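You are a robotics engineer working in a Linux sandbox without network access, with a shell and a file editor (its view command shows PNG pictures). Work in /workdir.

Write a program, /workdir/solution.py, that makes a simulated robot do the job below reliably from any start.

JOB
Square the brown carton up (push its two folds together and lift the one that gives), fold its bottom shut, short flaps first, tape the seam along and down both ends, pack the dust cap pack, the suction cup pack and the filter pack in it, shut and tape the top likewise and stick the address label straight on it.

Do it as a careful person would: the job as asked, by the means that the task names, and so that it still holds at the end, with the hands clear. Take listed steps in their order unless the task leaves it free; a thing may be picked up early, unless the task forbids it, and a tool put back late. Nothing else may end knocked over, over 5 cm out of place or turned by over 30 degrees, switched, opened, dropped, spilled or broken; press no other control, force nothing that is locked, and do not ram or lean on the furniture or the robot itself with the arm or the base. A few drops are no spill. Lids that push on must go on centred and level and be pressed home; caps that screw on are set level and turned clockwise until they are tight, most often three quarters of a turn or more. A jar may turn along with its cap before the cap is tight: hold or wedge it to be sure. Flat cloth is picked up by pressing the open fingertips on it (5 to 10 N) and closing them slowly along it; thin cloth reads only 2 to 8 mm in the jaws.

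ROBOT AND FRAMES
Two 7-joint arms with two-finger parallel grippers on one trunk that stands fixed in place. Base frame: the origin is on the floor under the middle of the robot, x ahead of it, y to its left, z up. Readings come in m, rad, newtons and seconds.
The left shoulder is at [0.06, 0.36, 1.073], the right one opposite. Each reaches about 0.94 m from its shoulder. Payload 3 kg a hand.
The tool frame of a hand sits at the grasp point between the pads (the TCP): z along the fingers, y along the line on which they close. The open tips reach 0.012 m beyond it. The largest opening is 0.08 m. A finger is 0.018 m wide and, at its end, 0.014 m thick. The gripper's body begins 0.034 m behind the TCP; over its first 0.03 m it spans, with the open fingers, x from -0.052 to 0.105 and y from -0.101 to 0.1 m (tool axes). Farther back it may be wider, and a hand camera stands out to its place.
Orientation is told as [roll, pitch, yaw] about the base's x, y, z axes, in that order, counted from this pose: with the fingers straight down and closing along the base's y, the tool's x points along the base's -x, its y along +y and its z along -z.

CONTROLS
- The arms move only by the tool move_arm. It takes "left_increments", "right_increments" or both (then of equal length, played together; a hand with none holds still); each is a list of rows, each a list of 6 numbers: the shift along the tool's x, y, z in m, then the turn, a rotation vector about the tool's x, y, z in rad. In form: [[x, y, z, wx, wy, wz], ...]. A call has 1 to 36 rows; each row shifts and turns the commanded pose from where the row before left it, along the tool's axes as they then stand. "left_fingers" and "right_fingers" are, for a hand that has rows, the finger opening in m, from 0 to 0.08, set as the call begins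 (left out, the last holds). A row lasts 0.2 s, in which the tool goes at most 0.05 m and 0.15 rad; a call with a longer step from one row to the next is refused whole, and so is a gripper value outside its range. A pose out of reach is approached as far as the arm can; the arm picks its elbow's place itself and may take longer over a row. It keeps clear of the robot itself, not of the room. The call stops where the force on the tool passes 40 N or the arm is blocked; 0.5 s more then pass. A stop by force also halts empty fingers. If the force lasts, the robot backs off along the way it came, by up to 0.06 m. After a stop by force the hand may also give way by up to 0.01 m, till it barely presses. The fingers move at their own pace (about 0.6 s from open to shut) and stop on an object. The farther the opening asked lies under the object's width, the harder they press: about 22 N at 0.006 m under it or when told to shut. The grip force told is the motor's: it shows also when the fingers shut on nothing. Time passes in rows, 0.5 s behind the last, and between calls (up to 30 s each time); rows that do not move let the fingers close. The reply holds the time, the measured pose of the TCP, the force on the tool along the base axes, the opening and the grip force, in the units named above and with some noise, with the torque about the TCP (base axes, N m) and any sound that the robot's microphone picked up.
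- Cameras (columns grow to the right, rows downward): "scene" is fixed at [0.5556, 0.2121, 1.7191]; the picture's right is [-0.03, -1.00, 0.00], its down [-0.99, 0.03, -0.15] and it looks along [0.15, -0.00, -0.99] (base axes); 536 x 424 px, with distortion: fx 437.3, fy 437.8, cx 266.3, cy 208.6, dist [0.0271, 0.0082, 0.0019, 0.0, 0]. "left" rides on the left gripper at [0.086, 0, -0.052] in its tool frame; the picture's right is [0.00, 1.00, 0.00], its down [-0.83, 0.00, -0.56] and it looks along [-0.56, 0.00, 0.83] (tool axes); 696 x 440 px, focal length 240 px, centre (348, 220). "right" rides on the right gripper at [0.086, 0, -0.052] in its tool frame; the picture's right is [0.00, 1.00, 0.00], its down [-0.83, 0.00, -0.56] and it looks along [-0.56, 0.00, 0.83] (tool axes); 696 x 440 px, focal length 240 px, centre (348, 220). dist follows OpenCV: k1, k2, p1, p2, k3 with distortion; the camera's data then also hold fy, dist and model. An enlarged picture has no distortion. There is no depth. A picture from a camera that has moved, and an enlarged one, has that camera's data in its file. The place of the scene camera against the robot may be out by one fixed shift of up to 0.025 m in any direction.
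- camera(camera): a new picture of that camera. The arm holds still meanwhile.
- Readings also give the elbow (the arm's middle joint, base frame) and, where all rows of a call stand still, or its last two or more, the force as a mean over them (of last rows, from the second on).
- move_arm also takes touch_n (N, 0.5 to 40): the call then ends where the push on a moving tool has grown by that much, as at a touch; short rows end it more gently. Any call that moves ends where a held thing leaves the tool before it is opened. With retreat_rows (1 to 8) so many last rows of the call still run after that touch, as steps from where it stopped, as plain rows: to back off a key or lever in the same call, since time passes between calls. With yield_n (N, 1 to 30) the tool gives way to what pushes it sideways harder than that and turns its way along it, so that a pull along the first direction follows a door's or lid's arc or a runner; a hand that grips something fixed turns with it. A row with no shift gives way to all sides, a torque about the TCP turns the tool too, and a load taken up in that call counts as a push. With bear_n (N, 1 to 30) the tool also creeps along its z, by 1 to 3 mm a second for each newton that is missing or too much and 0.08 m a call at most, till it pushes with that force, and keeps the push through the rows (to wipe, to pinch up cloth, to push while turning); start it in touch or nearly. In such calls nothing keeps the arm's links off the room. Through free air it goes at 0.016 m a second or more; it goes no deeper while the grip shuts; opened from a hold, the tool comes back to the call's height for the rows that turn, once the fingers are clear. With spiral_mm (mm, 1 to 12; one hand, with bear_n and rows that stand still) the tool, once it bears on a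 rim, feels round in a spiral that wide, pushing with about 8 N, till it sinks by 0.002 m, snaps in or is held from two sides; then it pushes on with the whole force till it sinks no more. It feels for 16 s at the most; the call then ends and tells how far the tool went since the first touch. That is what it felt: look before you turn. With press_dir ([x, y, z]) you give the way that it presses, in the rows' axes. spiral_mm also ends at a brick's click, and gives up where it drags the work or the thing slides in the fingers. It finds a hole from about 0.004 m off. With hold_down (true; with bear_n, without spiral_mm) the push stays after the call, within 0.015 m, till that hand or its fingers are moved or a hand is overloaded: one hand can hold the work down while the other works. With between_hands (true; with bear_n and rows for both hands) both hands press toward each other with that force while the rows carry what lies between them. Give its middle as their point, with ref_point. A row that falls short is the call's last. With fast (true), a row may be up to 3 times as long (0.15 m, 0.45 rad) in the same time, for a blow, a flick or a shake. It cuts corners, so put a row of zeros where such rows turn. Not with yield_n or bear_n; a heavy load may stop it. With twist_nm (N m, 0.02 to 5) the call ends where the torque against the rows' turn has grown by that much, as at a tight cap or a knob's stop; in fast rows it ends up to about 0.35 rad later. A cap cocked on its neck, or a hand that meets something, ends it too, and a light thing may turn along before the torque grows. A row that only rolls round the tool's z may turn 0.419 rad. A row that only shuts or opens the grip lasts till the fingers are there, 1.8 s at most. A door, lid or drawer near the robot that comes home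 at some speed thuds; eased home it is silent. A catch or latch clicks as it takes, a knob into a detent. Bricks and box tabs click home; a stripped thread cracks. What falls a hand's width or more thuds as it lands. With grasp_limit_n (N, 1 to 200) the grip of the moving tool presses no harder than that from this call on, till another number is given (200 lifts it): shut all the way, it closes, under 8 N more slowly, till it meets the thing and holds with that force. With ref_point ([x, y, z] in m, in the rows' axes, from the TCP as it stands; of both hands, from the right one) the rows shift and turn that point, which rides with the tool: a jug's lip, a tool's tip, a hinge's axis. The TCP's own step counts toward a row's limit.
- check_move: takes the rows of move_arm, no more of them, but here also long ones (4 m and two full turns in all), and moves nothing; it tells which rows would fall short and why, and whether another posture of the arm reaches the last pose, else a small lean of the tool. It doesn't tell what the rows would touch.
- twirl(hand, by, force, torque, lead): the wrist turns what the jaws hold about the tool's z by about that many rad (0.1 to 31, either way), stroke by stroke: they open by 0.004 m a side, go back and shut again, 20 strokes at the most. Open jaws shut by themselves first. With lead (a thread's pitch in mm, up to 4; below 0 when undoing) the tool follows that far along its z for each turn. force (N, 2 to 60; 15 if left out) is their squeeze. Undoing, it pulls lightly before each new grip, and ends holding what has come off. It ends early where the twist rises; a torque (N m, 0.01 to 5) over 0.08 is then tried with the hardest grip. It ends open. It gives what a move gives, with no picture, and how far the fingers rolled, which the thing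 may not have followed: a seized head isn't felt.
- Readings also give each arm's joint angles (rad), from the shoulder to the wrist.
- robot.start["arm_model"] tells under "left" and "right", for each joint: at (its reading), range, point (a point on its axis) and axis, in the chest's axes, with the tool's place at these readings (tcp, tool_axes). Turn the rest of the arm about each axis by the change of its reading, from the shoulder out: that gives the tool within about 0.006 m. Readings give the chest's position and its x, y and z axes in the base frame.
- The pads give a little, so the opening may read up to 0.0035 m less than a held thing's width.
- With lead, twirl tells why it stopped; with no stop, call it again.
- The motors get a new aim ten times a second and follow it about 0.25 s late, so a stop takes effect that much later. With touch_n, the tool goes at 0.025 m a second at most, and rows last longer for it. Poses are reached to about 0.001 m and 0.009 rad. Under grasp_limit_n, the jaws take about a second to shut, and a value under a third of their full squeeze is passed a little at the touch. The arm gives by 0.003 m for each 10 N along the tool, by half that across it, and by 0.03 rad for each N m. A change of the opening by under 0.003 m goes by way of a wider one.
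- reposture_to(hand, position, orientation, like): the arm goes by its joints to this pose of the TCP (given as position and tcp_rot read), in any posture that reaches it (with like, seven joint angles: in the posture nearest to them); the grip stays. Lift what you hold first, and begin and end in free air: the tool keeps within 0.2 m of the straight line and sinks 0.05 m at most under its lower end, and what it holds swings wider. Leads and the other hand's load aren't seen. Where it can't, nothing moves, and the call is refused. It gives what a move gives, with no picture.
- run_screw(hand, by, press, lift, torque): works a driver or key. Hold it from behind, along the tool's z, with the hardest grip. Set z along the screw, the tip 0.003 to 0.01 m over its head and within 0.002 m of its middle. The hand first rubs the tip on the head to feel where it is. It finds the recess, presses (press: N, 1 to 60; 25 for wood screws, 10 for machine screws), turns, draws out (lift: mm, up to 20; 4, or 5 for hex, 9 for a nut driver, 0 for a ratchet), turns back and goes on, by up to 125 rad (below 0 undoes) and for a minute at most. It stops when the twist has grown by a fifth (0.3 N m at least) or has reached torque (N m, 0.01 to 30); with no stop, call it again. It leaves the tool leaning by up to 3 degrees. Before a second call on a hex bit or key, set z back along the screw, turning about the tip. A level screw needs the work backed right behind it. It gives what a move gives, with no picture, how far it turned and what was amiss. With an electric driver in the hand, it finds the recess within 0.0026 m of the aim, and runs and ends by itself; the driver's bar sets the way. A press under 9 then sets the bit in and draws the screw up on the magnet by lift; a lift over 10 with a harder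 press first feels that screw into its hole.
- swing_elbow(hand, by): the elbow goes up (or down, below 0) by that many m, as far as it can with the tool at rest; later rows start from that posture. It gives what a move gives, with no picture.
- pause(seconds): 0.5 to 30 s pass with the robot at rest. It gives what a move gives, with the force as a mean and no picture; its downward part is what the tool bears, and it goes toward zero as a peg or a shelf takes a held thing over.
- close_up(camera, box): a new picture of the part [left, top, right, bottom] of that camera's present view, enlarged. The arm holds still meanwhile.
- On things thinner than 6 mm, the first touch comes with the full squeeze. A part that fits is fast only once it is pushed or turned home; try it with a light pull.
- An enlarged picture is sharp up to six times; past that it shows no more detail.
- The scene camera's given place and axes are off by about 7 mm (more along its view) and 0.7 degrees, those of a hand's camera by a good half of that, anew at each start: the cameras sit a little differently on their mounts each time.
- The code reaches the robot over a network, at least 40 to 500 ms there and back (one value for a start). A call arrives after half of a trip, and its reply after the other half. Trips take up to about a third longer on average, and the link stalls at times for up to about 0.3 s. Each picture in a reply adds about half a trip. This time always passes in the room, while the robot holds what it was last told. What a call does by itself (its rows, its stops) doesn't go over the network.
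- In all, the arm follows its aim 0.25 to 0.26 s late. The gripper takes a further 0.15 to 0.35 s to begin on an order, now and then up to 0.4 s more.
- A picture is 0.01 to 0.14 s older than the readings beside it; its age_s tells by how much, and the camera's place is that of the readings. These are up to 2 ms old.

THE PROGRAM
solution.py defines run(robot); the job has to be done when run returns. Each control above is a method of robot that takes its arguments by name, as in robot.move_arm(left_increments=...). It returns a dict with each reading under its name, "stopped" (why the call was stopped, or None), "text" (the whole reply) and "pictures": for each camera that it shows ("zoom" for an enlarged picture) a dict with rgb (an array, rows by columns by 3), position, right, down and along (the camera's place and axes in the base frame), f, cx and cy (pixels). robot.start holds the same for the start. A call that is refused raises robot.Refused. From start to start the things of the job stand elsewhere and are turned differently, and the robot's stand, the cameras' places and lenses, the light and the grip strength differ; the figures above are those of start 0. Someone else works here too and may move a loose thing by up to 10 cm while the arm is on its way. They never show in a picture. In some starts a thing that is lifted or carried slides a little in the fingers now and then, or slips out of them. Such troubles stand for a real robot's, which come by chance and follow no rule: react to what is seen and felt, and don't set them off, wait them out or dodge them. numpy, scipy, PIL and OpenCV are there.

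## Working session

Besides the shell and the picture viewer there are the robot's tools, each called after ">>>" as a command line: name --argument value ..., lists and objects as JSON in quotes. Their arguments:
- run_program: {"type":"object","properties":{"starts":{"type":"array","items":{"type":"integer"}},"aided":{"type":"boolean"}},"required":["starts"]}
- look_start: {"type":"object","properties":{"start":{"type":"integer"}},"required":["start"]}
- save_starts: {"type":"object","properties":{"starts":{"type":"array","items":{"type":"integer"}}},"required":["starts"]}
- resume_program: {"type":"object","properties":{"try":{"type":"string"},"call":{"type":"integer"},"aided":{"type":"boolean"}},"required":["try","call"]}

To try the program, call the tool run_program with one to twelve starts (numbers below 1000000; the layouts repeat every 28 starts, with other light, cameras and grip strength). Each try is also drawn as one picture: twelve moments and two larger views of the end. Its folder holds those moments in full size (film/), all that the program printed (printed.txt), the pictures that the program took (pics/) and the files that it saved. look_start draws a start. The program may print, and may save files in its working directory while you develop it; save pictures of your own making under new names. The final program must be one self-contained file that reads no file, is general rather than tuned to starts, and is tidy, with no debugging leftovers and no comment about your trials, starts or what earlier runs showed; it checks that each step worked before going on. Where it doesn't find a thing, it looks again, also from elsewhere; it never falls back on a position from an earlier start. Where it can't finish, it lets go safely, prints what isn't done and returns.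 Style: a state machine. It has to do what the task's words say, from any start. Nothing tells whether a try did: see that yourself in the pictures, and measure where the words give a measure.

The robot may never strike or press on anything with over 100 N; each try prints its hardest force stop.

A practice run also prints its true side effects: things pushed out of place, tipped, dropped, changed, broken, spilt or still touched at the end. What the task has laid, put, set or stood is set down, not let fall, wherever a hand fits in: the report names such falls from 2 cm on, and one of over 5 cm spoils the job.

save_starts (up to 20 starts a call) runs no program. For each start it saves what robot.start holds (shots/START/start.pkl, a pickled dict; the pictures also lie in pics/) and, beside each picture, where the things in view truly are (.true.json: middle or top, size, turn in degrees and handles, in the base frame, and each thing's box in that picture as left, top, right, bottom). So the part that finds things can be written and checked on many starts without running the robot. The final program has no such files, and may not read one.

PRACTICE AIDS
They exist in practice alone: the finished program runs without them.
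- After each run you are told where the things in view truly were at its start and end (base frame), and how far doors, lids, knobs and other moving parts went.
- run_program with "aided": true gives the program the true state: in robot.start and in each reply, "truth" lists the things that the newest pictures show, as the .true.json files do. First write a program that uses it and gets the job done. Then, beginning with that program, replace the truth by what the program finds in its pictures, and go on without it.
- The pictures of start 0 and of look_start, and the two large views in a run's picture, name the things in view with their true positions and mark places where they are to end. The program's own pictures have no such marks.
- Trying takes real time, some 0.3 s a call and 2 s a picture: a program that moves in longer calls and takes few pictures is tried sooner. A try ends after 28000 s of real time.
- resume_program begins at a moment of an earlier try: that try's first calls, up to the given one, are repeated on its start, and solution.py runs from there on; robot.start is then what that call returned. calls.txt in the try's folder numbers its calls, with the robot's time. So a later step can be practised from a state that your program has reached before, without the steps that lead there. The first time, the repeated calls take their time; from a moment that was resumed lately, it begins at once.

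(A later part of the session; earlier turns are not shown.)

>>> resume_program --try "022_start10" --call 42 --aided true

```text
start 10: the program ran to its end; ended at 186 s after 28 calls; force stops 0; side effects: none; picture: runs/031_start10/film.png
truly, at the start (base frame, m): dust cap pack middle [0.645, 0.002, 0.76], turned -34.0 degrees; brown carton inside top [0.602, 0.356, 0.818], turned -89.0 degrees; suction cup pack middle [0.82, -0.082, 0.758], turned 80.0 degrees; filter pack middle [0.662, -0.128, 0.756], turned 153.0 degrees; address label middle [0.866, 0.04, 0.815], turned -85.0 degrees; brown carton left bottom flap middle [0.561, 0.391, 0.748], turned to 0.0 degrees (shut 90.0, open 0.0); brown carton left wall middle [0.644, 0.392, 0.748], turned to 2.0 degrees (shut 90.0, open 0.0); brown carton front bottom flap middle [0.558, 0.356, 0.742], turned to 0.0 degrees (shut 90.0, open 0.0); brown carton left top flap middle [0.726, 0.393, 0.748], turned to 0.0 degrees (shut 90.0, open 0.0); brown carton front top flap middle [0.73, 0.358, 0.742], turned to 0.0 degrees (shut 90.0, open 0.0); brown carton back bottom flap middle [0.56, 0.206, 0.751], turned to 0.0 degrees (shut 90.0, open 0.0); brown carton back wall middle [0.646, 0.207, 0.751], turned to 178.0 degrees (shut 90.0, open 0.0); brown carton right bottom flap middle [0.564, 0.171, 0.744], turned to -0.0 degrees (shut 90.0, open 0.0); brown carton right wall middle [0.647, 0.172, 0.744], turned to 2.0 degrees (shut 90.0, open 0.0); brown carton back top flap middle [0.732, 0.208, 0.751], turned to 0.0 degrees (shut 90.0, open 0.0); brown carton right top flap middle [0.729, 0.173, 0.744], turned to -0.0 degrees (shut 90.0, open 0.0)
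truly, at the end (base frame, m): brown carton middle [0.598, 0.235, 0.864], turned -148.0 degrees; dust cap pack middle [0.58, -0.169, 0.76], turned 90.0 degrees; brown carton inside top [0.638, 0.17, 0.906], turned -148.0 degrees; suction cup pack middle [0.82, -0.082, 0.758], turned 80.0 degrees; filter pack middle [0.662, -0.128, 0.756], turned 153.0 degrees; address label middle [0.866, 0.04, 0.815], turned -85.0 degrees; brown carton back bottom flap middle [0.678, 0.104, 0.95], turned to -0.0 degrees (shut 90.0, open 0.0); brown carton front bottom flap middle [0.598, 0.235, 0.95], turned to 0.0 degrees (shut 90.0, open 0.0); brown carton back wall middle [0.678, 0.104, 0.864], turned to 90.3 degrees (shut 90.0, open 0.0); brown carton left bottom flap middle [0.702, 0.209, 0.919], turned to 74.1 degrees (shut 90.0, open 0.0); brown carton right bottom flap middle [0.575, 0.131, 0.914], turned to 81.4 degrees (shut 90.0, open 0.0); brown carton left wall middle [0.733, 0.228, 0.864], turned to 89.7 degrees (shut 90.0, open 0.0); brown carton right wall middle [0.543, 0.111, 0.864], turned to 89.7 degrees (shut 90.0, open 0.0); brown carton back top flap middle [0.677, 0.105, 0.778], turned to 1.0 degrees (shut 90.0, open 0.0); brown carton front top flap middle [0.598, 0.235, 0.778], turned to -0.0 degrees (shut 90.0, open 0.0); label feeder middle [0.892, 0.042, 0.777], turned -85.0 degrees
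truly, parts that move: brown carton left bottom flap turns from 90 (shut) to 0 (open) degrees: 0 at the start, 0 to 135.9 on the way, 74.1 at the end; brown carton left wall turns from 90 (shut) to 0 (open) degrees: 2 at the start, 2 to 93.2 on the way, 89.7 at the end; brown carton front bottom flap turns from 90 (shut) to 0 (open) degrees: 0 at the start, 0 to 0 on the way, 0 at the end; brown carton left top flap turns from 90 (shut) to 0 (open) degrees: 0 at the start, 0 to 0 on the way, 0 at the end; brown carton front top flap turns from 90 (shut) to 0 (open) degrees: 0 at the start, 0 to 0 on the way, -0 at the end; brown carton back bottom flap turns from 90 (shut) to 0 (open) degrees: 0 at the start, 0 to 0 on the way, -0 at the end; brown carton back wall turns from 90 (shut) to 0 (open) degrees: 178 at the start, 86.8 to 178 on the way, 90.3 at the end; brown carton right bottom flap turns from 90 (shut) to 0 (open) degrees: -0 at the start, -0 to 147.9 on the way, 81.4 at the end
#8 down 0.001 L[0.6472 0.2746 0.8653] F[0.3 7.  0.2] R[0.6456 0.0876 0.8647] F[-1.2 -7.1  2.4]
#11  bbf=-0.0 btf=0.2 fbf=0.0 ftf=0.0 lbf=0.0 ltf=0.0 lw=90.5 rbf=0.4 b[0.644, 0.258, 0.864] b[0.644, 0.104, 0.864] l[0.756, 0.18, 0.864] r[0.532, 0.182, 0.864] 180.0 90
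#18 down -0.001 L[0.5844 0.2434 0.8641] F[-3.4  5.1  1.9] R[0.6861 0.0862 0.8648] F[ 4.1 -5.   3.3]
#21  bbf=-0.0 btf=0.1 fbf=0.0 ftf=0.0 lbf=0.0 ltf=0.0 lw=89.9 rbf=0.4 rtf=1.1 b[0.593, 0.23, 0.864] b[0.675, 0.1, 0.864] l[0.729, 0.225, 0.864] r[0.54, 0.105, 0.864] -148.0 90
#26  bbf=-0.0 btf=1.0 fbf=0.0 ftf=-0.0 lbf=74.1 ltf=0.0 lw=89.7 rbf=81.4 rtf=1.1 b[0.598, 0.235, 0.864] b[0.678, 0.104, 0.864] l[0.733, 0.228, 0.864] r[0.543, 0.111, 0.864] -148.0 90
#27 right hand (row 7: the arm is stretched; short by 0.009 m and 0.035 rad)
TROUBLE a pose was out of reach ['right hand out of reach, approached as far as the arm can: row 7 (row 7: the arm is stretched; short by 0.009 m and 0.035 rad)']
#27 at L[0.5658 0.3147 1.0392] F[-0.8 -0.4 -0.7] T[0.04, 0.01, -0.01] g0.0301 R[0.7317 0.039  1.039 ] F[ 0.7  0.1 -1.1] T[0.06, 0.02, 0.06] g0.0299
#27  bbf=-0.0 btf=1.0 fbf=0.0 ftf=-0.0 lbf=74.1 ltf=0.0 lw=89.7 rbf=81.4 rtf=1.1 b[0.598, 0.235, 0.864] b[0.678, 0.104, 0.864] l[0.733, 0.228, 0.864] r[0.543, 0.111, 0.864] -148.0 90
calls 28
```

```bash
cd /workdir; ls; ls runs | tail -8; cat src/a_core.py
```

```text
dev
last.sh
pics
runs
shots
solution.py
src
start0
view
024_start10
025_start10
026_start10
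027_start10
028_start10
029_start10
030_start10
031_start10
import math
import re

import cv2
import numpy as np
from scipy.optimize import least_squares
from scipy.spatial.transform import Rotation

X, Y, Z = np.eye(3)
HANDS = ('left', 'right')
SIDE = {'left': 1, 'right': -1}
SHOULDER = {'left': np.array([0.06, 0.36, 1.073]), 'right': np.array([0.06, -0.36, 1.073])}
FINGERS_DOWN = np.diag([-1.0, 1.0, -1.0])
TABLE = 0.74


# ---------------------------------------------------------------- geometry

def vec(*values):
    return np.array(values, float)


def unit(v):
    return np.asarray(v, float) / np.linalg.norm(v)


def sin(degrees):
    return math.sin(math.radians(degrees))


def cos(degrees):
    return math.cos(math.radians(degrees))


def rot(axis, degrees):
    return Rotation.from_rotvec(unit(axis) * math.radians(degrees)).as_matrix()


def heading(degrees):
    return vec(cos(degrees), sin(degrees), 0)


def bearing(v):
    return math.degrees(math.atan2(v[1], v[0]))


def wrap(angle, middle=0.0, period=360.0):
    return (angle - middle + period / 2) % period - period / 2 + middle


def level(p, z):
    return vec(p[0], p[1], z)


def down(yaw=0.0):
    return rot(Z, yaw) @ FINGERS_DOWN


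def axes(z, x):
    """The tool's axes with its z along z and its x as near to x as can be."""
    z = unit(z)
    x = unit(x - z * np.dot(x, z))
    return np.column_stack([x, np.cross(z, x), z])


def placed(point, local, R):
    """The tool pose with axes R that brings the tool's point `local` to `point`."""
    return point - R @ local, R


def tilt_and_yaw(hand, R):
    """Splits a tool orientation into a tilt and a yaw within the range of that hand's wrist."""
    axis = np.cross(-Z, R[:, 2])
    size = np.linalg.norm(axis)
    tilt = axis / size * math.atan2(size, -R[2, 2]) if size > 1e-9 else np.zeros(3)
    upright = Rotation.from_rotvec(-tilt).as_matrix() @ R
    return np.r_[tilt, math.radians(wrap(bearing(-upright[:, 0]), -50 if hand == 'left' else 70))]


def from_tilt_and_yaw(w):
    return Rotation.from_rotvec(w[:3]).as_matrix() @ down(math.degrees(w[3]))


# ---------------------------------------------------------------- the arms

class Trouble(Exception):
    """A step did not go as planned."""


class Arms:
    """Moves the hands through poses (position, axes) given in the base frame."""

    def __init__(self, robot):
        self.robot = robot
        self.reply = robot.start

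    def call(self, name, **arguments):
        try:
            reply = getattr(self.robot, name)(**arguments)
        except self.robot.Refused as refusal:
            raise Trouble(f'{name} was refused: {refusal}')
        if 'left_position' in reply:
            self.reply = reply
        return reply

    def pose(self, hand):
        turn = Rotation.from_euler('xyz', self.reply[hand + '_tcp_rot']).as_matrix()
        return vec(*self.reply[hand + '_position']), turn @ FINGERS_DOWN

    def point(self, hand, local):
        p, R = self.pose(hand)
        return p + R @ local

    def force(self, hand):
        return vec(*self.reply[hand + '_wrist_force'])

    def gap(self, hand):
        return self.reply[hand + '_finger_gap']

    def _rows(self, ways, step, turn):
        """Rows of equal number for all hands; None in a pose keeps that part of the pose before."""
        now = {hand: self.pose(hand) for hand in ways}
        rows = {hand: [] for hand in ways}
        for i in range(max(map(len, ways.values()))):
            legs, count = {}, 1
            for hand, way in ways.items():
                p0, R0 = now[hand]
                p1, R1 = way[i] if i < len(way) else (None, None)
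                p1, R1 = p0 if p1 is None else p1, R0 if R1 is None else R1
                w0, w1 = tilt_and_yaw(hand, R0), tilt_and_yaw(hand, R1)
                swing = np.linalg.norm(w1[:3] - w0[:3])
                angle = math.hypot(swing, abs(w1[3] - w0[3]) + swing * min(1, np.linalg.norm(w0[:3] + w1[:3]) / 4))
                count = max(count, math.ceil(np.linalg.norm(p1 - p0) / step - 0.05), math.ceil(angle / turn - 0.05))
                legs[hand] = p0, p1, w0, w1
            for hand, (p0, p1, w0, w1) in legs.items():
                for k in range(1, count + 1):
                    p, R = p0 + (p1 - p0) * k / count, from_tilt_and_yaw(w0 + (w1 - w0) * k / count)
                    before, turned = now[hand]
                    rows[hand].append([*(turned.T @ (p - before)), *Rotation.from_matrix(turned.T @ R).as_rotvec()])
                    now[hand] = p, R
        return rows

    def move(self, ways, fingers=None, step=0.04, turn=0.13, hold=0, press=None, **options):
        """Plays the ways {hand: [pose, ...]} together; tells whether a touch ended them.

        `press` is the direction of bear_n in the base frame."""
        rows = self._rows(ways, step, turn)
        rows = {hand: np.array(r + [[0.0] * 6] * hold).tolist() for hand, r in rows.items()}
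        first = next(iter(rows))
        for i in range(0, len(rows[first]), 36):
            arguments = {hand + '_increments': r[i:i + 36] for hand, r in rows.items()}
            if fingers is not None and i == 0:
                arguments.update({hand + '_fingers': fingers[hand] if isinstance(fingers, dict) else fingers
                                  for hand in rows})
            if press is not None:
                arguments['press_dir'] = (self.pose(first)[1].T @ unit(press)).tolist()
            reply = self.call('move_arm', **arguments, **options)
            if reply['stopped']:
                if 'touch_n' in options and 'as was asked' in reply['stopped']:
                    return True
                raise Trouble(reply['stopped'])
            for metres, radians in re.findall(r'short by ([\d.]+) m and ([\d.]+) rad', reply['text']):
                if float(metres) > 0.006 or float(radians) > 0.04:
                    raise Trouble('a pose was out of reach')
        return False

    def go(self, hand, *way, **options):
        return self.move({hand: list(way)}, **options)

    def shift(self, hand, by, **options):
        return self.go(hand, (self.pose(hand)[0] + by, None), **options)

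    def shift_both(self, by, **options):
        return self.move({hand: [(self.pose(hand)[0] + by(hand), None)] for hand in HANDS}, **options)

    def grip(self, hand, opening, rows=5, **options):
        self.go(hand, (None, None), fingers=opening, hold=rows - 1, **options)
```

```bash
cd /workdir; cat src/c_moves.py; echo -----; cat dev/dv.py; echo -----; cat solution.py
```

```text
# ---------------------------------------------------------------- handling the carton

LONG, SHORT, WALL, FLAP, CARD = 0.2235, 0.153, 0.097, 0.075, 0.004
SHORT_CREASE, LONG_CREASE = 0.0445, 0.0485
ON_FLAPS, ON_END, ON_BOTTOM = TABLE + 0.1235, TABLE + 0.1135, TABLE + 0.0505

TIP = vec(0, 0, 0.012)
UPPER_EDGE, LOWER_EDGE = vec(-0.009, 0, 0.012), vec(0.009, 0, 0.012)
ROLLER = vec(-0.1866, -0.038, 0)


class Carton:
    """The squared carton: the middle of its walls, and the level direction along its long walls."""

    def __init__(self, middle, yaw):
        self.middle, self.yaw = np.array(middle, float), yaw
        self.along = heading(yaw)
        self.across = np.cross(Z, self.along)

    def at(self, along=0.0, across=0.0, up=0.0):
        return self.middle + along * self.along + across * self.across + up * Z


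def side_axes(hand, across, toward, slant):
    """A hand at its side of the carton, pointing along `toward` and inward, its camera outside."""
    outward = SIDE[hand] * across
    return axes(toward * sin(slant) - outward * cos(slant), outward)


def both(pose_of, values):
    """The ways of both hands through pose_of(hand, value)."""
    return {hand: [pose_of(hand, value) for value in values] for hand in HANDS}


def sweep(first, last, step):
    return np.linspace(first, last, max(1, math.ceil(abs(last - first) / step)) + 1)[1:]


class Handling(Arms):

    def carry(self, carton, goal, tip, grip=(0.0, 0.0)):
        """Squeezes the long walls between both hands and sets the carton down at the goal.

        On the way it is tipped away from the robot by `tip` degrees. `grip` is where it is held: along, up."""
        lean = -55 if tip else -10

        def grasp(hand, spread, lean=lean, rise=0.0):
            toward = -Z * cos(lean) - carton.along * sin(lean)
            point = carton.at(grip[0], SIDE[hand] * (SHORT / 2 + CARD / 2 + spread), grip[1] + rise)
            return placed(point, UPPER_EDGE, side_axes(hand, carton.across, toward, 42))

        self.move({h: [grasp(h, 0.08, lean / 2, 0.12), grasp(h, 0.05), grasp(h, 0.018)] for h in HANDS}, fingers=0.04)
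        self.move(both(grasp, [0.003]), step=0.003)
        squeeze = dict(bear_n=7, between_hands=True)
        self.shift_both(lambda h: 0 * Z, hold=10, **squeeze)
        held = {hand: self.pose(hand) for hand in HANDS}

        def carried(hand, state):
            middle, yaw, angle = state
            turn = rot(Z, yaw - carton.yaw) @ rot(carton.across, angle)
            return middle + turn @ (held[hand][0] - carton.middle), turn @ held[hand][1]

        high = TABLE + 0.18 if tip else carton.middle[2] + 0.015
        way = [(level(carton.middle, high), carton.yaw, 0)]
        way += [(level(carton.middle + s * (goal.middle - carton.middle), high),
                 carton.yaw + s * (goal.yaw - carton.yaw), tip * s) for s in sweep(0, 1, 1 / 15)]
        self.move(both(carried, way + [(goal.at(up=0.008), goal.yaw, tip)]), step=0.015, **squeeze)
        for up in (0.003, 0.001, -0.001, -0.003, -0.005, -0.007):
            self.move(both(carried, [(goal.at(up=up), goal.yaw, tip)]), step=0.001, hold=3, **squeeze)
            if self.force('left')[2] + self.force('right')[2] > 2:
                break
        self.rep('down %s'%up)
        self.shift_both(lambda h: SIDE[h] * 0.012 * goal.across, step=0.003)
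        self.shift_both(lambda h: SIDE[h] * 0.05 * goal.across + 0.02 * Z)

    def fold_short_flaps(self, carton):
        """Each hand bends one short flap in so far that it springs back to level."""
        def pose(hand, angle, reach=0.04, gap=0.0):
            outward, lean = SIDE[hand] * carton.along, np.interp(angle, [20, 90], [0, 15])
            R = axes(-Z * cos(lean) - outward * sin(lean), SIDE[hand] * carton.across)
            flap, normal = Z * cos(angle) - outward * sin(angle), outward * cos(angle) + Z * sin(angle)
            gap += CARD / 2 + 0.007 * abs(sin(angle - 90 + lean))
            point = carton.at(SIDE[hand] * LONG / 2, 0, SHORT_CREASE) + reach * flap + gap * normal
            return placed(point, vec(0, -0.047 * np.sign(R[:, 1] @ outward), 0.012), R)

        self.move({h: [(level(self.pose(h)[0], carton.middle[2] + 0.19), None), pose(h, 0, 0.14, 0.014), pose(h, 0, 0.045, 0.014)]
                   for h in HANDS}, fingers=0.08)
        self.move(both(pose, sweep(-5, 146, 5)), hold=5)
        self.move(both(pose, sweep(146, 70, 6)))
        self.shift_both(lambda h: 0.09 * Z)

    def fold_long_flaps(self, carton):
        """Both hands fold the long flaps; the right one then keeps both shut, on the seam."""
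        def pose(hand, angle, reach=0.055, gap=0.0):
            outward = SIDE[hand] * carton.across
            flap, normal = Z * cos(angle) - outward * sin(angle), outward * cos(angle) + Z * sin(angle)
            gap += CARD / 2 + 0.009 * abs(sin(angle - 43))
            point = carton.at(0.02, SIDE[hand] * SHORT / 2, LONG_CREASE) + reach * flap + gap * normal
            return placed(point, TIP, side_axes(hand, carton.across, -Z, 43))

        self.move({h: [pose(h, 0, 0.12, 0.07), pose(h, 0, 0.055, 0.012)] for h in HANDS}, fingers=0.03)
        self.move(both(pose, sweep(-5, 92, 4)), hold=2)
        self.rep('long')
        to_seam = (carton.middle - self.point('right', LOWER_EDGE)) @ carton.across
        self.shift('right', to_seam * carton.across, step=0.003, hold=2, bear_n=7, press=-Z)
        self.shift('right', 0 * Z, hold=8, bear_n=13, press=-Z, hold_down=True)
        self.shift('left', 0.02 * Z, step=0.004)
        self.shift('left', 0.1 * Z + 0.12 * carton.across)
-----
import sys, glob
sys.path.insert(0,'/workdir/dev')
for _f in sorted(glob.glob('/workdir/src/[a-y]_*.py')): exec(compile(open(_f).read(),_f,'exec'))
import lib
np.set_printoptions(precision=4, suppress=True, linewidth=160)
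class Dev(Handling):
    def __init__(s, robot):
        super().__init__(robot); s.truth={}; s.n=0; s.note(robot.start); s.sc=None
    def note(s,r):
        for t in r.get('truth',[]) or []: s.truth[t['name']]=t
    def call(s,name,**kw):
        r=super().call(name,**kw); s.n+=1; s.note(r)
        for l in r['text'].split('\n'):
            if 'out of reach' in l: print('#%d'%s.n,l[:10],l[l.find('('):][:160])
        return r
    def rep(s,tag,hands=HANDS,t=False):
        print('#%d'%s.n,tag,*[f"{h[0].upper()}{s.pose(h)[0]} F{s.force(h)}"+(f" T{s.reply[h+'_wrist_torque']} g{s.gap(h)}" if t else '') for h in hands],*[l[:100] for l in s.reply['text'].split('\n') if 'sound' in l or 'hear' in l])
    def ang(s,tag=''):
        print('#%d'%s.n,tag,' '.join('%s=%s'%(''.join(w[0] for w in n.split()[2:]),t['now']) for n,t in sorted(s.truth.items()) if 'now' in t and ('flap' in n or 'left' in n)),
              *[f"{n.split()[-2][0]}{t['centre']}" for n,t in sorted(s.truth.items()) if n.endswith('wall') or n=='brown carton'], s.truth.get('brown carton',{}).get('yaw'), s.truth.get('brown carton',{}).get('tilt'))
    def pic(s,cam,name=None):
        p=s.call('camera',camera=cam)['pictures'][cam]
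        if cam=='scene': s.sc=p
        if name: lib.save(name,p['rgb'])
        return p
    def around(s,p,size,name,cam='scene'):
        if cam=='scene': c=s.sc or s.pic('scene')
        else:
            q,R=s.pose(cam); c=dict(position=q+R@vec(.086,0,-.052),right=R@Y,down=R@vec(-.827,0,-.5625),along=R@vec(-.5625,0,.827),f=240.,cx=348.,cy=220.)
        u,v=lib.project(c,np.array(p,float)); k=c['f']*size/2/np.dot(np.array(p)-c['position'],c['along'])
        W,H=(536,424) if cam=='scene' else (696,440)
        z=s.call('close_up',camera=cam,box=[int(x) for x in (max(0,u-k*W/H),max(0,v-k),min(W,u+k*W/H),min(H,v+k))])['pictures']['zoom']
        lib.save(name,z['rgb']); return z
def dev(f):
    def run(robot):
        b=Dev(robot)
        try: f(b)
        except Trouble as e:
            print('TROUBLE',e,[l[:300] for l in b.reply['text'].split('\n') if 'reach' in l]); b.rep('at',t=True); b.ang(); b.pic('scene','zz')
        print('calls',b.n)
    return run
def movepack(b,name,to,yaw=0):
    t=b.truth[name]; c=np.array(t['centre']); y=wrap(t['yaw'],45,180); z=0.74+t['size'][2]-0.016
    b.go('right',(level(c,.86),down(y)),(level(c,z),None),fingers=0.08); b.grip('right',0.0)
    b.go('right',(level(c,.86),None),(level(to,.86),down(yaw)),(level(to,z+.001),None)); b.grip('right',0.08,3); b.shift('right',0.1*Z)
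def true_carton(b):
    T=b.truth; g=lambda *ks: next((np.array(T[k]['centre']) for k in ks if k in T),None)
    f,k,l,r=g('brown carton'),g('brown carton back wall'),g('brown carton left wall'),g('brown carton right wall')
    if l is not None and r is not None and abs(l[2]-r[2])<.1: return Carton((l+r)/2,wrap(bearing(l-r),0,180))
    return Carton((f+k)/2,wrap(bearing(f-k)-90,0,180))
def take_gun(b,c,yaw):
    u=heading(yaw); gp=c-0.045*u-0.019*np.cross(Z,u)
    b.go('left',(level(gp,.95),down(yaw)),(level(gp,.8),None),fingers=0.05); b.go('left',(level(gp,.77),None))
    b.grip('left',0.0,8); b.shift('left',0.1*Z,step=0.02)
-----
import sys; sys.path.insert(0,'/workdir/dev')
from dv import *
@dev
def run(b):
    b.pic('scene')
    b.shift('left',0.2*Y)
    C=Carton([.635,.165,ON_FLAPS],32)
    C0=Carton([.645,.18,ON_FLAPS],0)
    b.carry(Carton([.6465,.184,ON_END],4.2),C0,90); b.pic('scene'); b.ang()
    b.carry(C0,C,0); b.pic('scene'); b.ang()
    b.fold_short_flaps(C); b.pic('scene'); b.ang()
    b.fold_long_flaps(C); b.pic('scene'); b.ang(); b.rep('held')
    take_gun(b,vec(0.723,0.649,0.769),-2)
    b.around(C.middle,0.5,'a1'); print(b.reply['right_joint angles'],b.reply['right_elbow'])
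```

```bash
cd /workdir; cat dev/sq2.py; echo -----; cat dev/sq3.py; echo -----; cat dev/tape1.py; echo ----; cat dev/long2.py; echo ----; cat last.sh
```

```text
import sys; sys.path.insert(0,'/workdir/dev')
from dv import *
@dev
def run(b):
    b.go('left',(vec(0.5,0.5,1.0),down(0)))
    movepack(b,'dust cap pack',[0.58,-0.17],90)
    t=b.truth['brown carton inside']; yaw=t['yaw']; e=heading(yaw); n=np.cross(Z,e)
    c=level(np.array(t['top'])+0.042*n,0.74)
    Q=rot(Z,yaw+90); RR=Q@rot(X,42)@down(-90); EDGE=vec(0,0.04,0.0115)
    L=lambda p,tilt: placed(p,EDGE,Q@rot(X,-tilt)@down())
    def rep(s): print(s,b.point('left',EDGE),b.force('left'),b.force('right'),b.truth['brown carton left wall']['now'],b.truth['brown carton right wall']['centre'])
    fl=c-0.11*e; fr=c+0.26*e
    b.move(dict(left=[L(fl-0.012*e+0.1*Z,10),L(fl-0.012*e+0.012*Z,10)],right=[(fr+0.025*e+0.15*Z,RR),(fr+0.025*e+0.025*Z,RR)]),fingers=dict(left=0.08,right=0.04))
    for h in HANDS:
        b.shift(h,-0.016*Z,step=0.001,touch_n=2); b.shift(h,(0.001 if h=='left' else 0.003)*Z)
    b.shift_both(lambda h: 0.026*e if h=='left' else -0.011*e,step=0.003)
    arc=lambda th: 0.22*(-e*cos(th)+Z*sin(th))
    rep(0); th0=0; tilt=lambda th: np.interp(th,[0,30,50,85],[10,20,20,4])
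    def to(th):
        nonlocal th0
        p=b.point('left',EDGE); F=b.force('left')@unit(arc(th0)); want=np.interp(th,[16,28,80,90],[20,9,7,5])
        fix=-unit(arc(th))*np.clip(0.0006*(want-F),-.004,.004); k=max(3,int(abs(th-th0)/2))
        b.go('left',*[L(p+arc(th0+(th-th0)*s)-arc(th0)+s*fix,tilt(th0+(th-th0)*s)) for s in np.arange(1,k+1)/k]); th0=th
    for th in (1,3,6,9,12,15,19,24,30,38,46,54,62,70,78): to(th)
    if b.truth['brown carton left wall']['now']<70: return
    print(b.pose('right')[0]); b.shift('left',0*Z,hold=5,bear_n=8,press=-arc(80))
    b.shift('right',0.1*e+0.1*Z); b.shift('right',0.1*e+0.1*Z); rep('away'); th0=83
    for th in (95,107,116,123,112,100,90):
        p=b.point('left',EDGE)
        b.go('left',*[L(p+arc(a)-arc(th0),4) for a in np.linspace(th0,th,int(abs(th-th0)/1.5)+2)[1:]],hold=3,bear_n=6.5,press=-arc((th+th0)/2)); th0=th; rep('to %d'%th)
    b.shift('left',0.02*Z,step=0.002,hold=5); rep('off')
    b.shift('left',0.03*Z-0.15*e)
    b.around(c+0.15*e+0.08*Z,0.45,'a3'); b.ang()
    print(b.truth.get('carton leaflet'))
-----
import sys; sys.path.insert(0,'/workdir/dev')
from dv import *
@dev
def run(b):
    b.pic('scene'); e=heading(-89); Q=rot(Z,1);EDGE=vec(0,0.04,0.0115)
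    L=lambda p,tilt: placed(p,EDGE,Q@rot(X,-tilt)@down())
    def rep(s): print(s,b.point('left',EDGE),b.force('left'),b.truth['brown carton left wall']['now'],b.truth['brown carton right wall']['centre'])
    arc=lambda th: 0.22*(-e*cos(th)+Z*sin(th))
    th0=126
    b.shift('left',arc(132)-arc(126),step=0.003); th0=132
    b.call('pause',seconds=30); rep('hold')
    for th in (120,105,90):
        p=b.point('left',EDGE)
        b.go('left',*[L(p+arc(a)-arc(th0),4) for a in np.linspace(th0,th,int(abs(th-th0)/1.5)+2)[1:]],hold=3,bear_n=3,press=-arc((th+th0)/2)); th0=th
        rep('to %d'%th)
    b.shift('left',0.012*Z,step=0.001); b.shift('left',0.05*Z); rep('free')
    # stand it up
    T=b.truth; K=(np.array(T['brown carton right wall']['centre'])+T['brown carton left wall']['centre'])/2
    n=heading(T['brown carton inside']['yaw']+90); a=np.cross(Z,n)
    def both(c,n,lean,w):
        a=np.cross(Z,n); d=-Z*cos(lean)-n*sin(lean)
        return {h:placed(c+SIDE[h]*w*a,TIP,side_axes(h,a,d)) for h in HANDS}
    def seq(*ps): return {h:[p[h] for p in ps] for h in HANDS}
    c=K+0.02*Z
    b.move(seq(both(c+0.1*Z-0.05*n,n,-40,0.2),both(c,n,-65,0.13),both(c,n,-65,0.095)),fingers=0.04); b.rep('near'); b.ang()
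    b.move(seq(both(c,n,-65,0.079)),step=0.003); b.rep('close')
    for h in HANDS: print(b.point(h,TIP))
    b.move(seq(both(c,n,-65,0.072)),step=0.001,hold=3); b.rep('close',t=True); b.ang()
    b.around(K,0.5,'a1')
-----
import sys; sys.path.insert(0,'/workdir/dev')
from dv import *
@dev
def run(b):
    b.pic('scene')
    K=vec(.6395,.2015,.864); n=heading(4.6); a=np.cross(Z,n); top=0.9145
    c=vec(0.723,0.649,0.769); u=heading(-2); v=np.cross(Z,u)
    gp=c-0.045*u-0.019*v
    b.go('left',(level(gp,.95),down(-2)),(level(gp,.8),None),fingers=0.05); b.go('left',(level(gp,.77),None))
    b.grip('left',0.0,8); b.rep('grip',['left'],True)
    b.shift('left',0.1*Z,step=0.02)
    ROLLER=vec(-0.1866,-0.038,0.0)
    def G(s,z,lean,side=0):
        return placed(level(K+s*n+side*a,z),ROLLER,rot(a,lean)@axes(-a,Z))
    def rep(s):
        r=b.point('left',ROLLER)-level(K,top)
        print('#%d'%b.n,s,vec(r@n,r@a,r[2]),b.force('left')-F0,b.reply['left_wrist_torque'],b.gap('left'),b.force('right'),*[l[:100] for l in b.reply['text'].split('\n') if 'sound' in l or 'hear' in l])
    b.go('left',(vec(0.55,0.5,1.03),None),G(-0.17,top-0.04,-15,0.15),G(-0.17,top-0.05,-15),turn=0.1)
    b.go('left',G(-0.134,top-0.05,-15),hold=8); F0=b.force('left'); rep('near')
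    b.shift('left',0.02*n,step=0.001,touch_n=2); rep('touch')
    b.shift('left',0*n,hold=8,bear_n=4,press=n); rep('press')
    for i in range(3):
        b.shift('left',0.015*Z,step=0.003,hold=3,bear_n=4,press=n); rep('up')
    b.around(K-0.11*n,0.3,'a1'); b.pic('left','a2'); b.pic('right','a3'); b.ang()
    print([t for k,t in b.truth.items() if 'tape' in k])
----
import sys; sys.path.insert(0,'/workdir/dev')
from dv import *
@dev
def run(b):
    b.pic('scene')
    K=vec(.6395,.2005,.864); n=heading(4.6); a=np.cross(Z,n)
    def seq(*ps): return {h:[p[h] for p in ps] for h in HANDS}
    def lng(al,r=0.055,off=0.0,sl=43):
        o={}
        for h in HANDS:
            out=SIDE[h]*a; R=side_axes(h,a,-Z,sl)
            along=Z*cos(al)-out*sin(al); nor=out*cos(al)+Z*sin(al)
            p=K+0.0765*out+0.0485*Z+r*along+nor*(off+0.002+0.009*abs(sin(al-sl)))+0.02*n
            o[h]=placed(p,vec(0,0,0.012),R)
        return o
    b.shift_both(lambda h:0.09*Z)
    b.move(seq(lng(0,.12,.07),lng(0,.055,.01)),fingers=0.03); b.rep('near')
    a0=0
    for al in (12,24,60,80,88,92):
        b.move(seq(*[lng(x) for x in np.linspace(a0,al,int((al-a0)/4)+1)[1:]]),hold=4); a0=al; b.rep(al); b.pic('scene'); b.ang()
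    b.around(K,0.5,'a1')
    EDGE=vec(0.009,0,0.012); R=b.pose('right')[1]
    print(b.point('right',EDGE),b.point('left',EDGE))
    d=(K-b.point('right',EDGE))@a
    b.shift('right',d*a,step=0.003,hold=3,bear_n=7,press=-Z); b.rep('slid'); b.pic('scene'); b.ang()
    b.shift('right',0*a,hold=8,bear_n=14,press=-Z); b.rep('bear')
    b.shift('left',0.02*Z,step=0.003); b.shift('left',0.08*Z+0.15*a); b.rep('left off',t=True); b.pic('scene'); b.ang()
    print(b.point('right',EDGE))
    b.around(K+.05*Z,0.3,'a2'); b.pic('left','a3')
----
#!/bin/bash
# prints the newest run's log and makes a montage of its own pictures
d=$(ls -d /workdir/runs/* | sort | tail -1); echo $d; cut -c1-${W:-260} $d/printed.txt | tail -${N:-60}
fs=$(ls $d/*.png | grep -v film.png); [ -n "$fs" ] && python3 /workdir/dev/mont.py ${1:-3} ${2:-600} $fs
```

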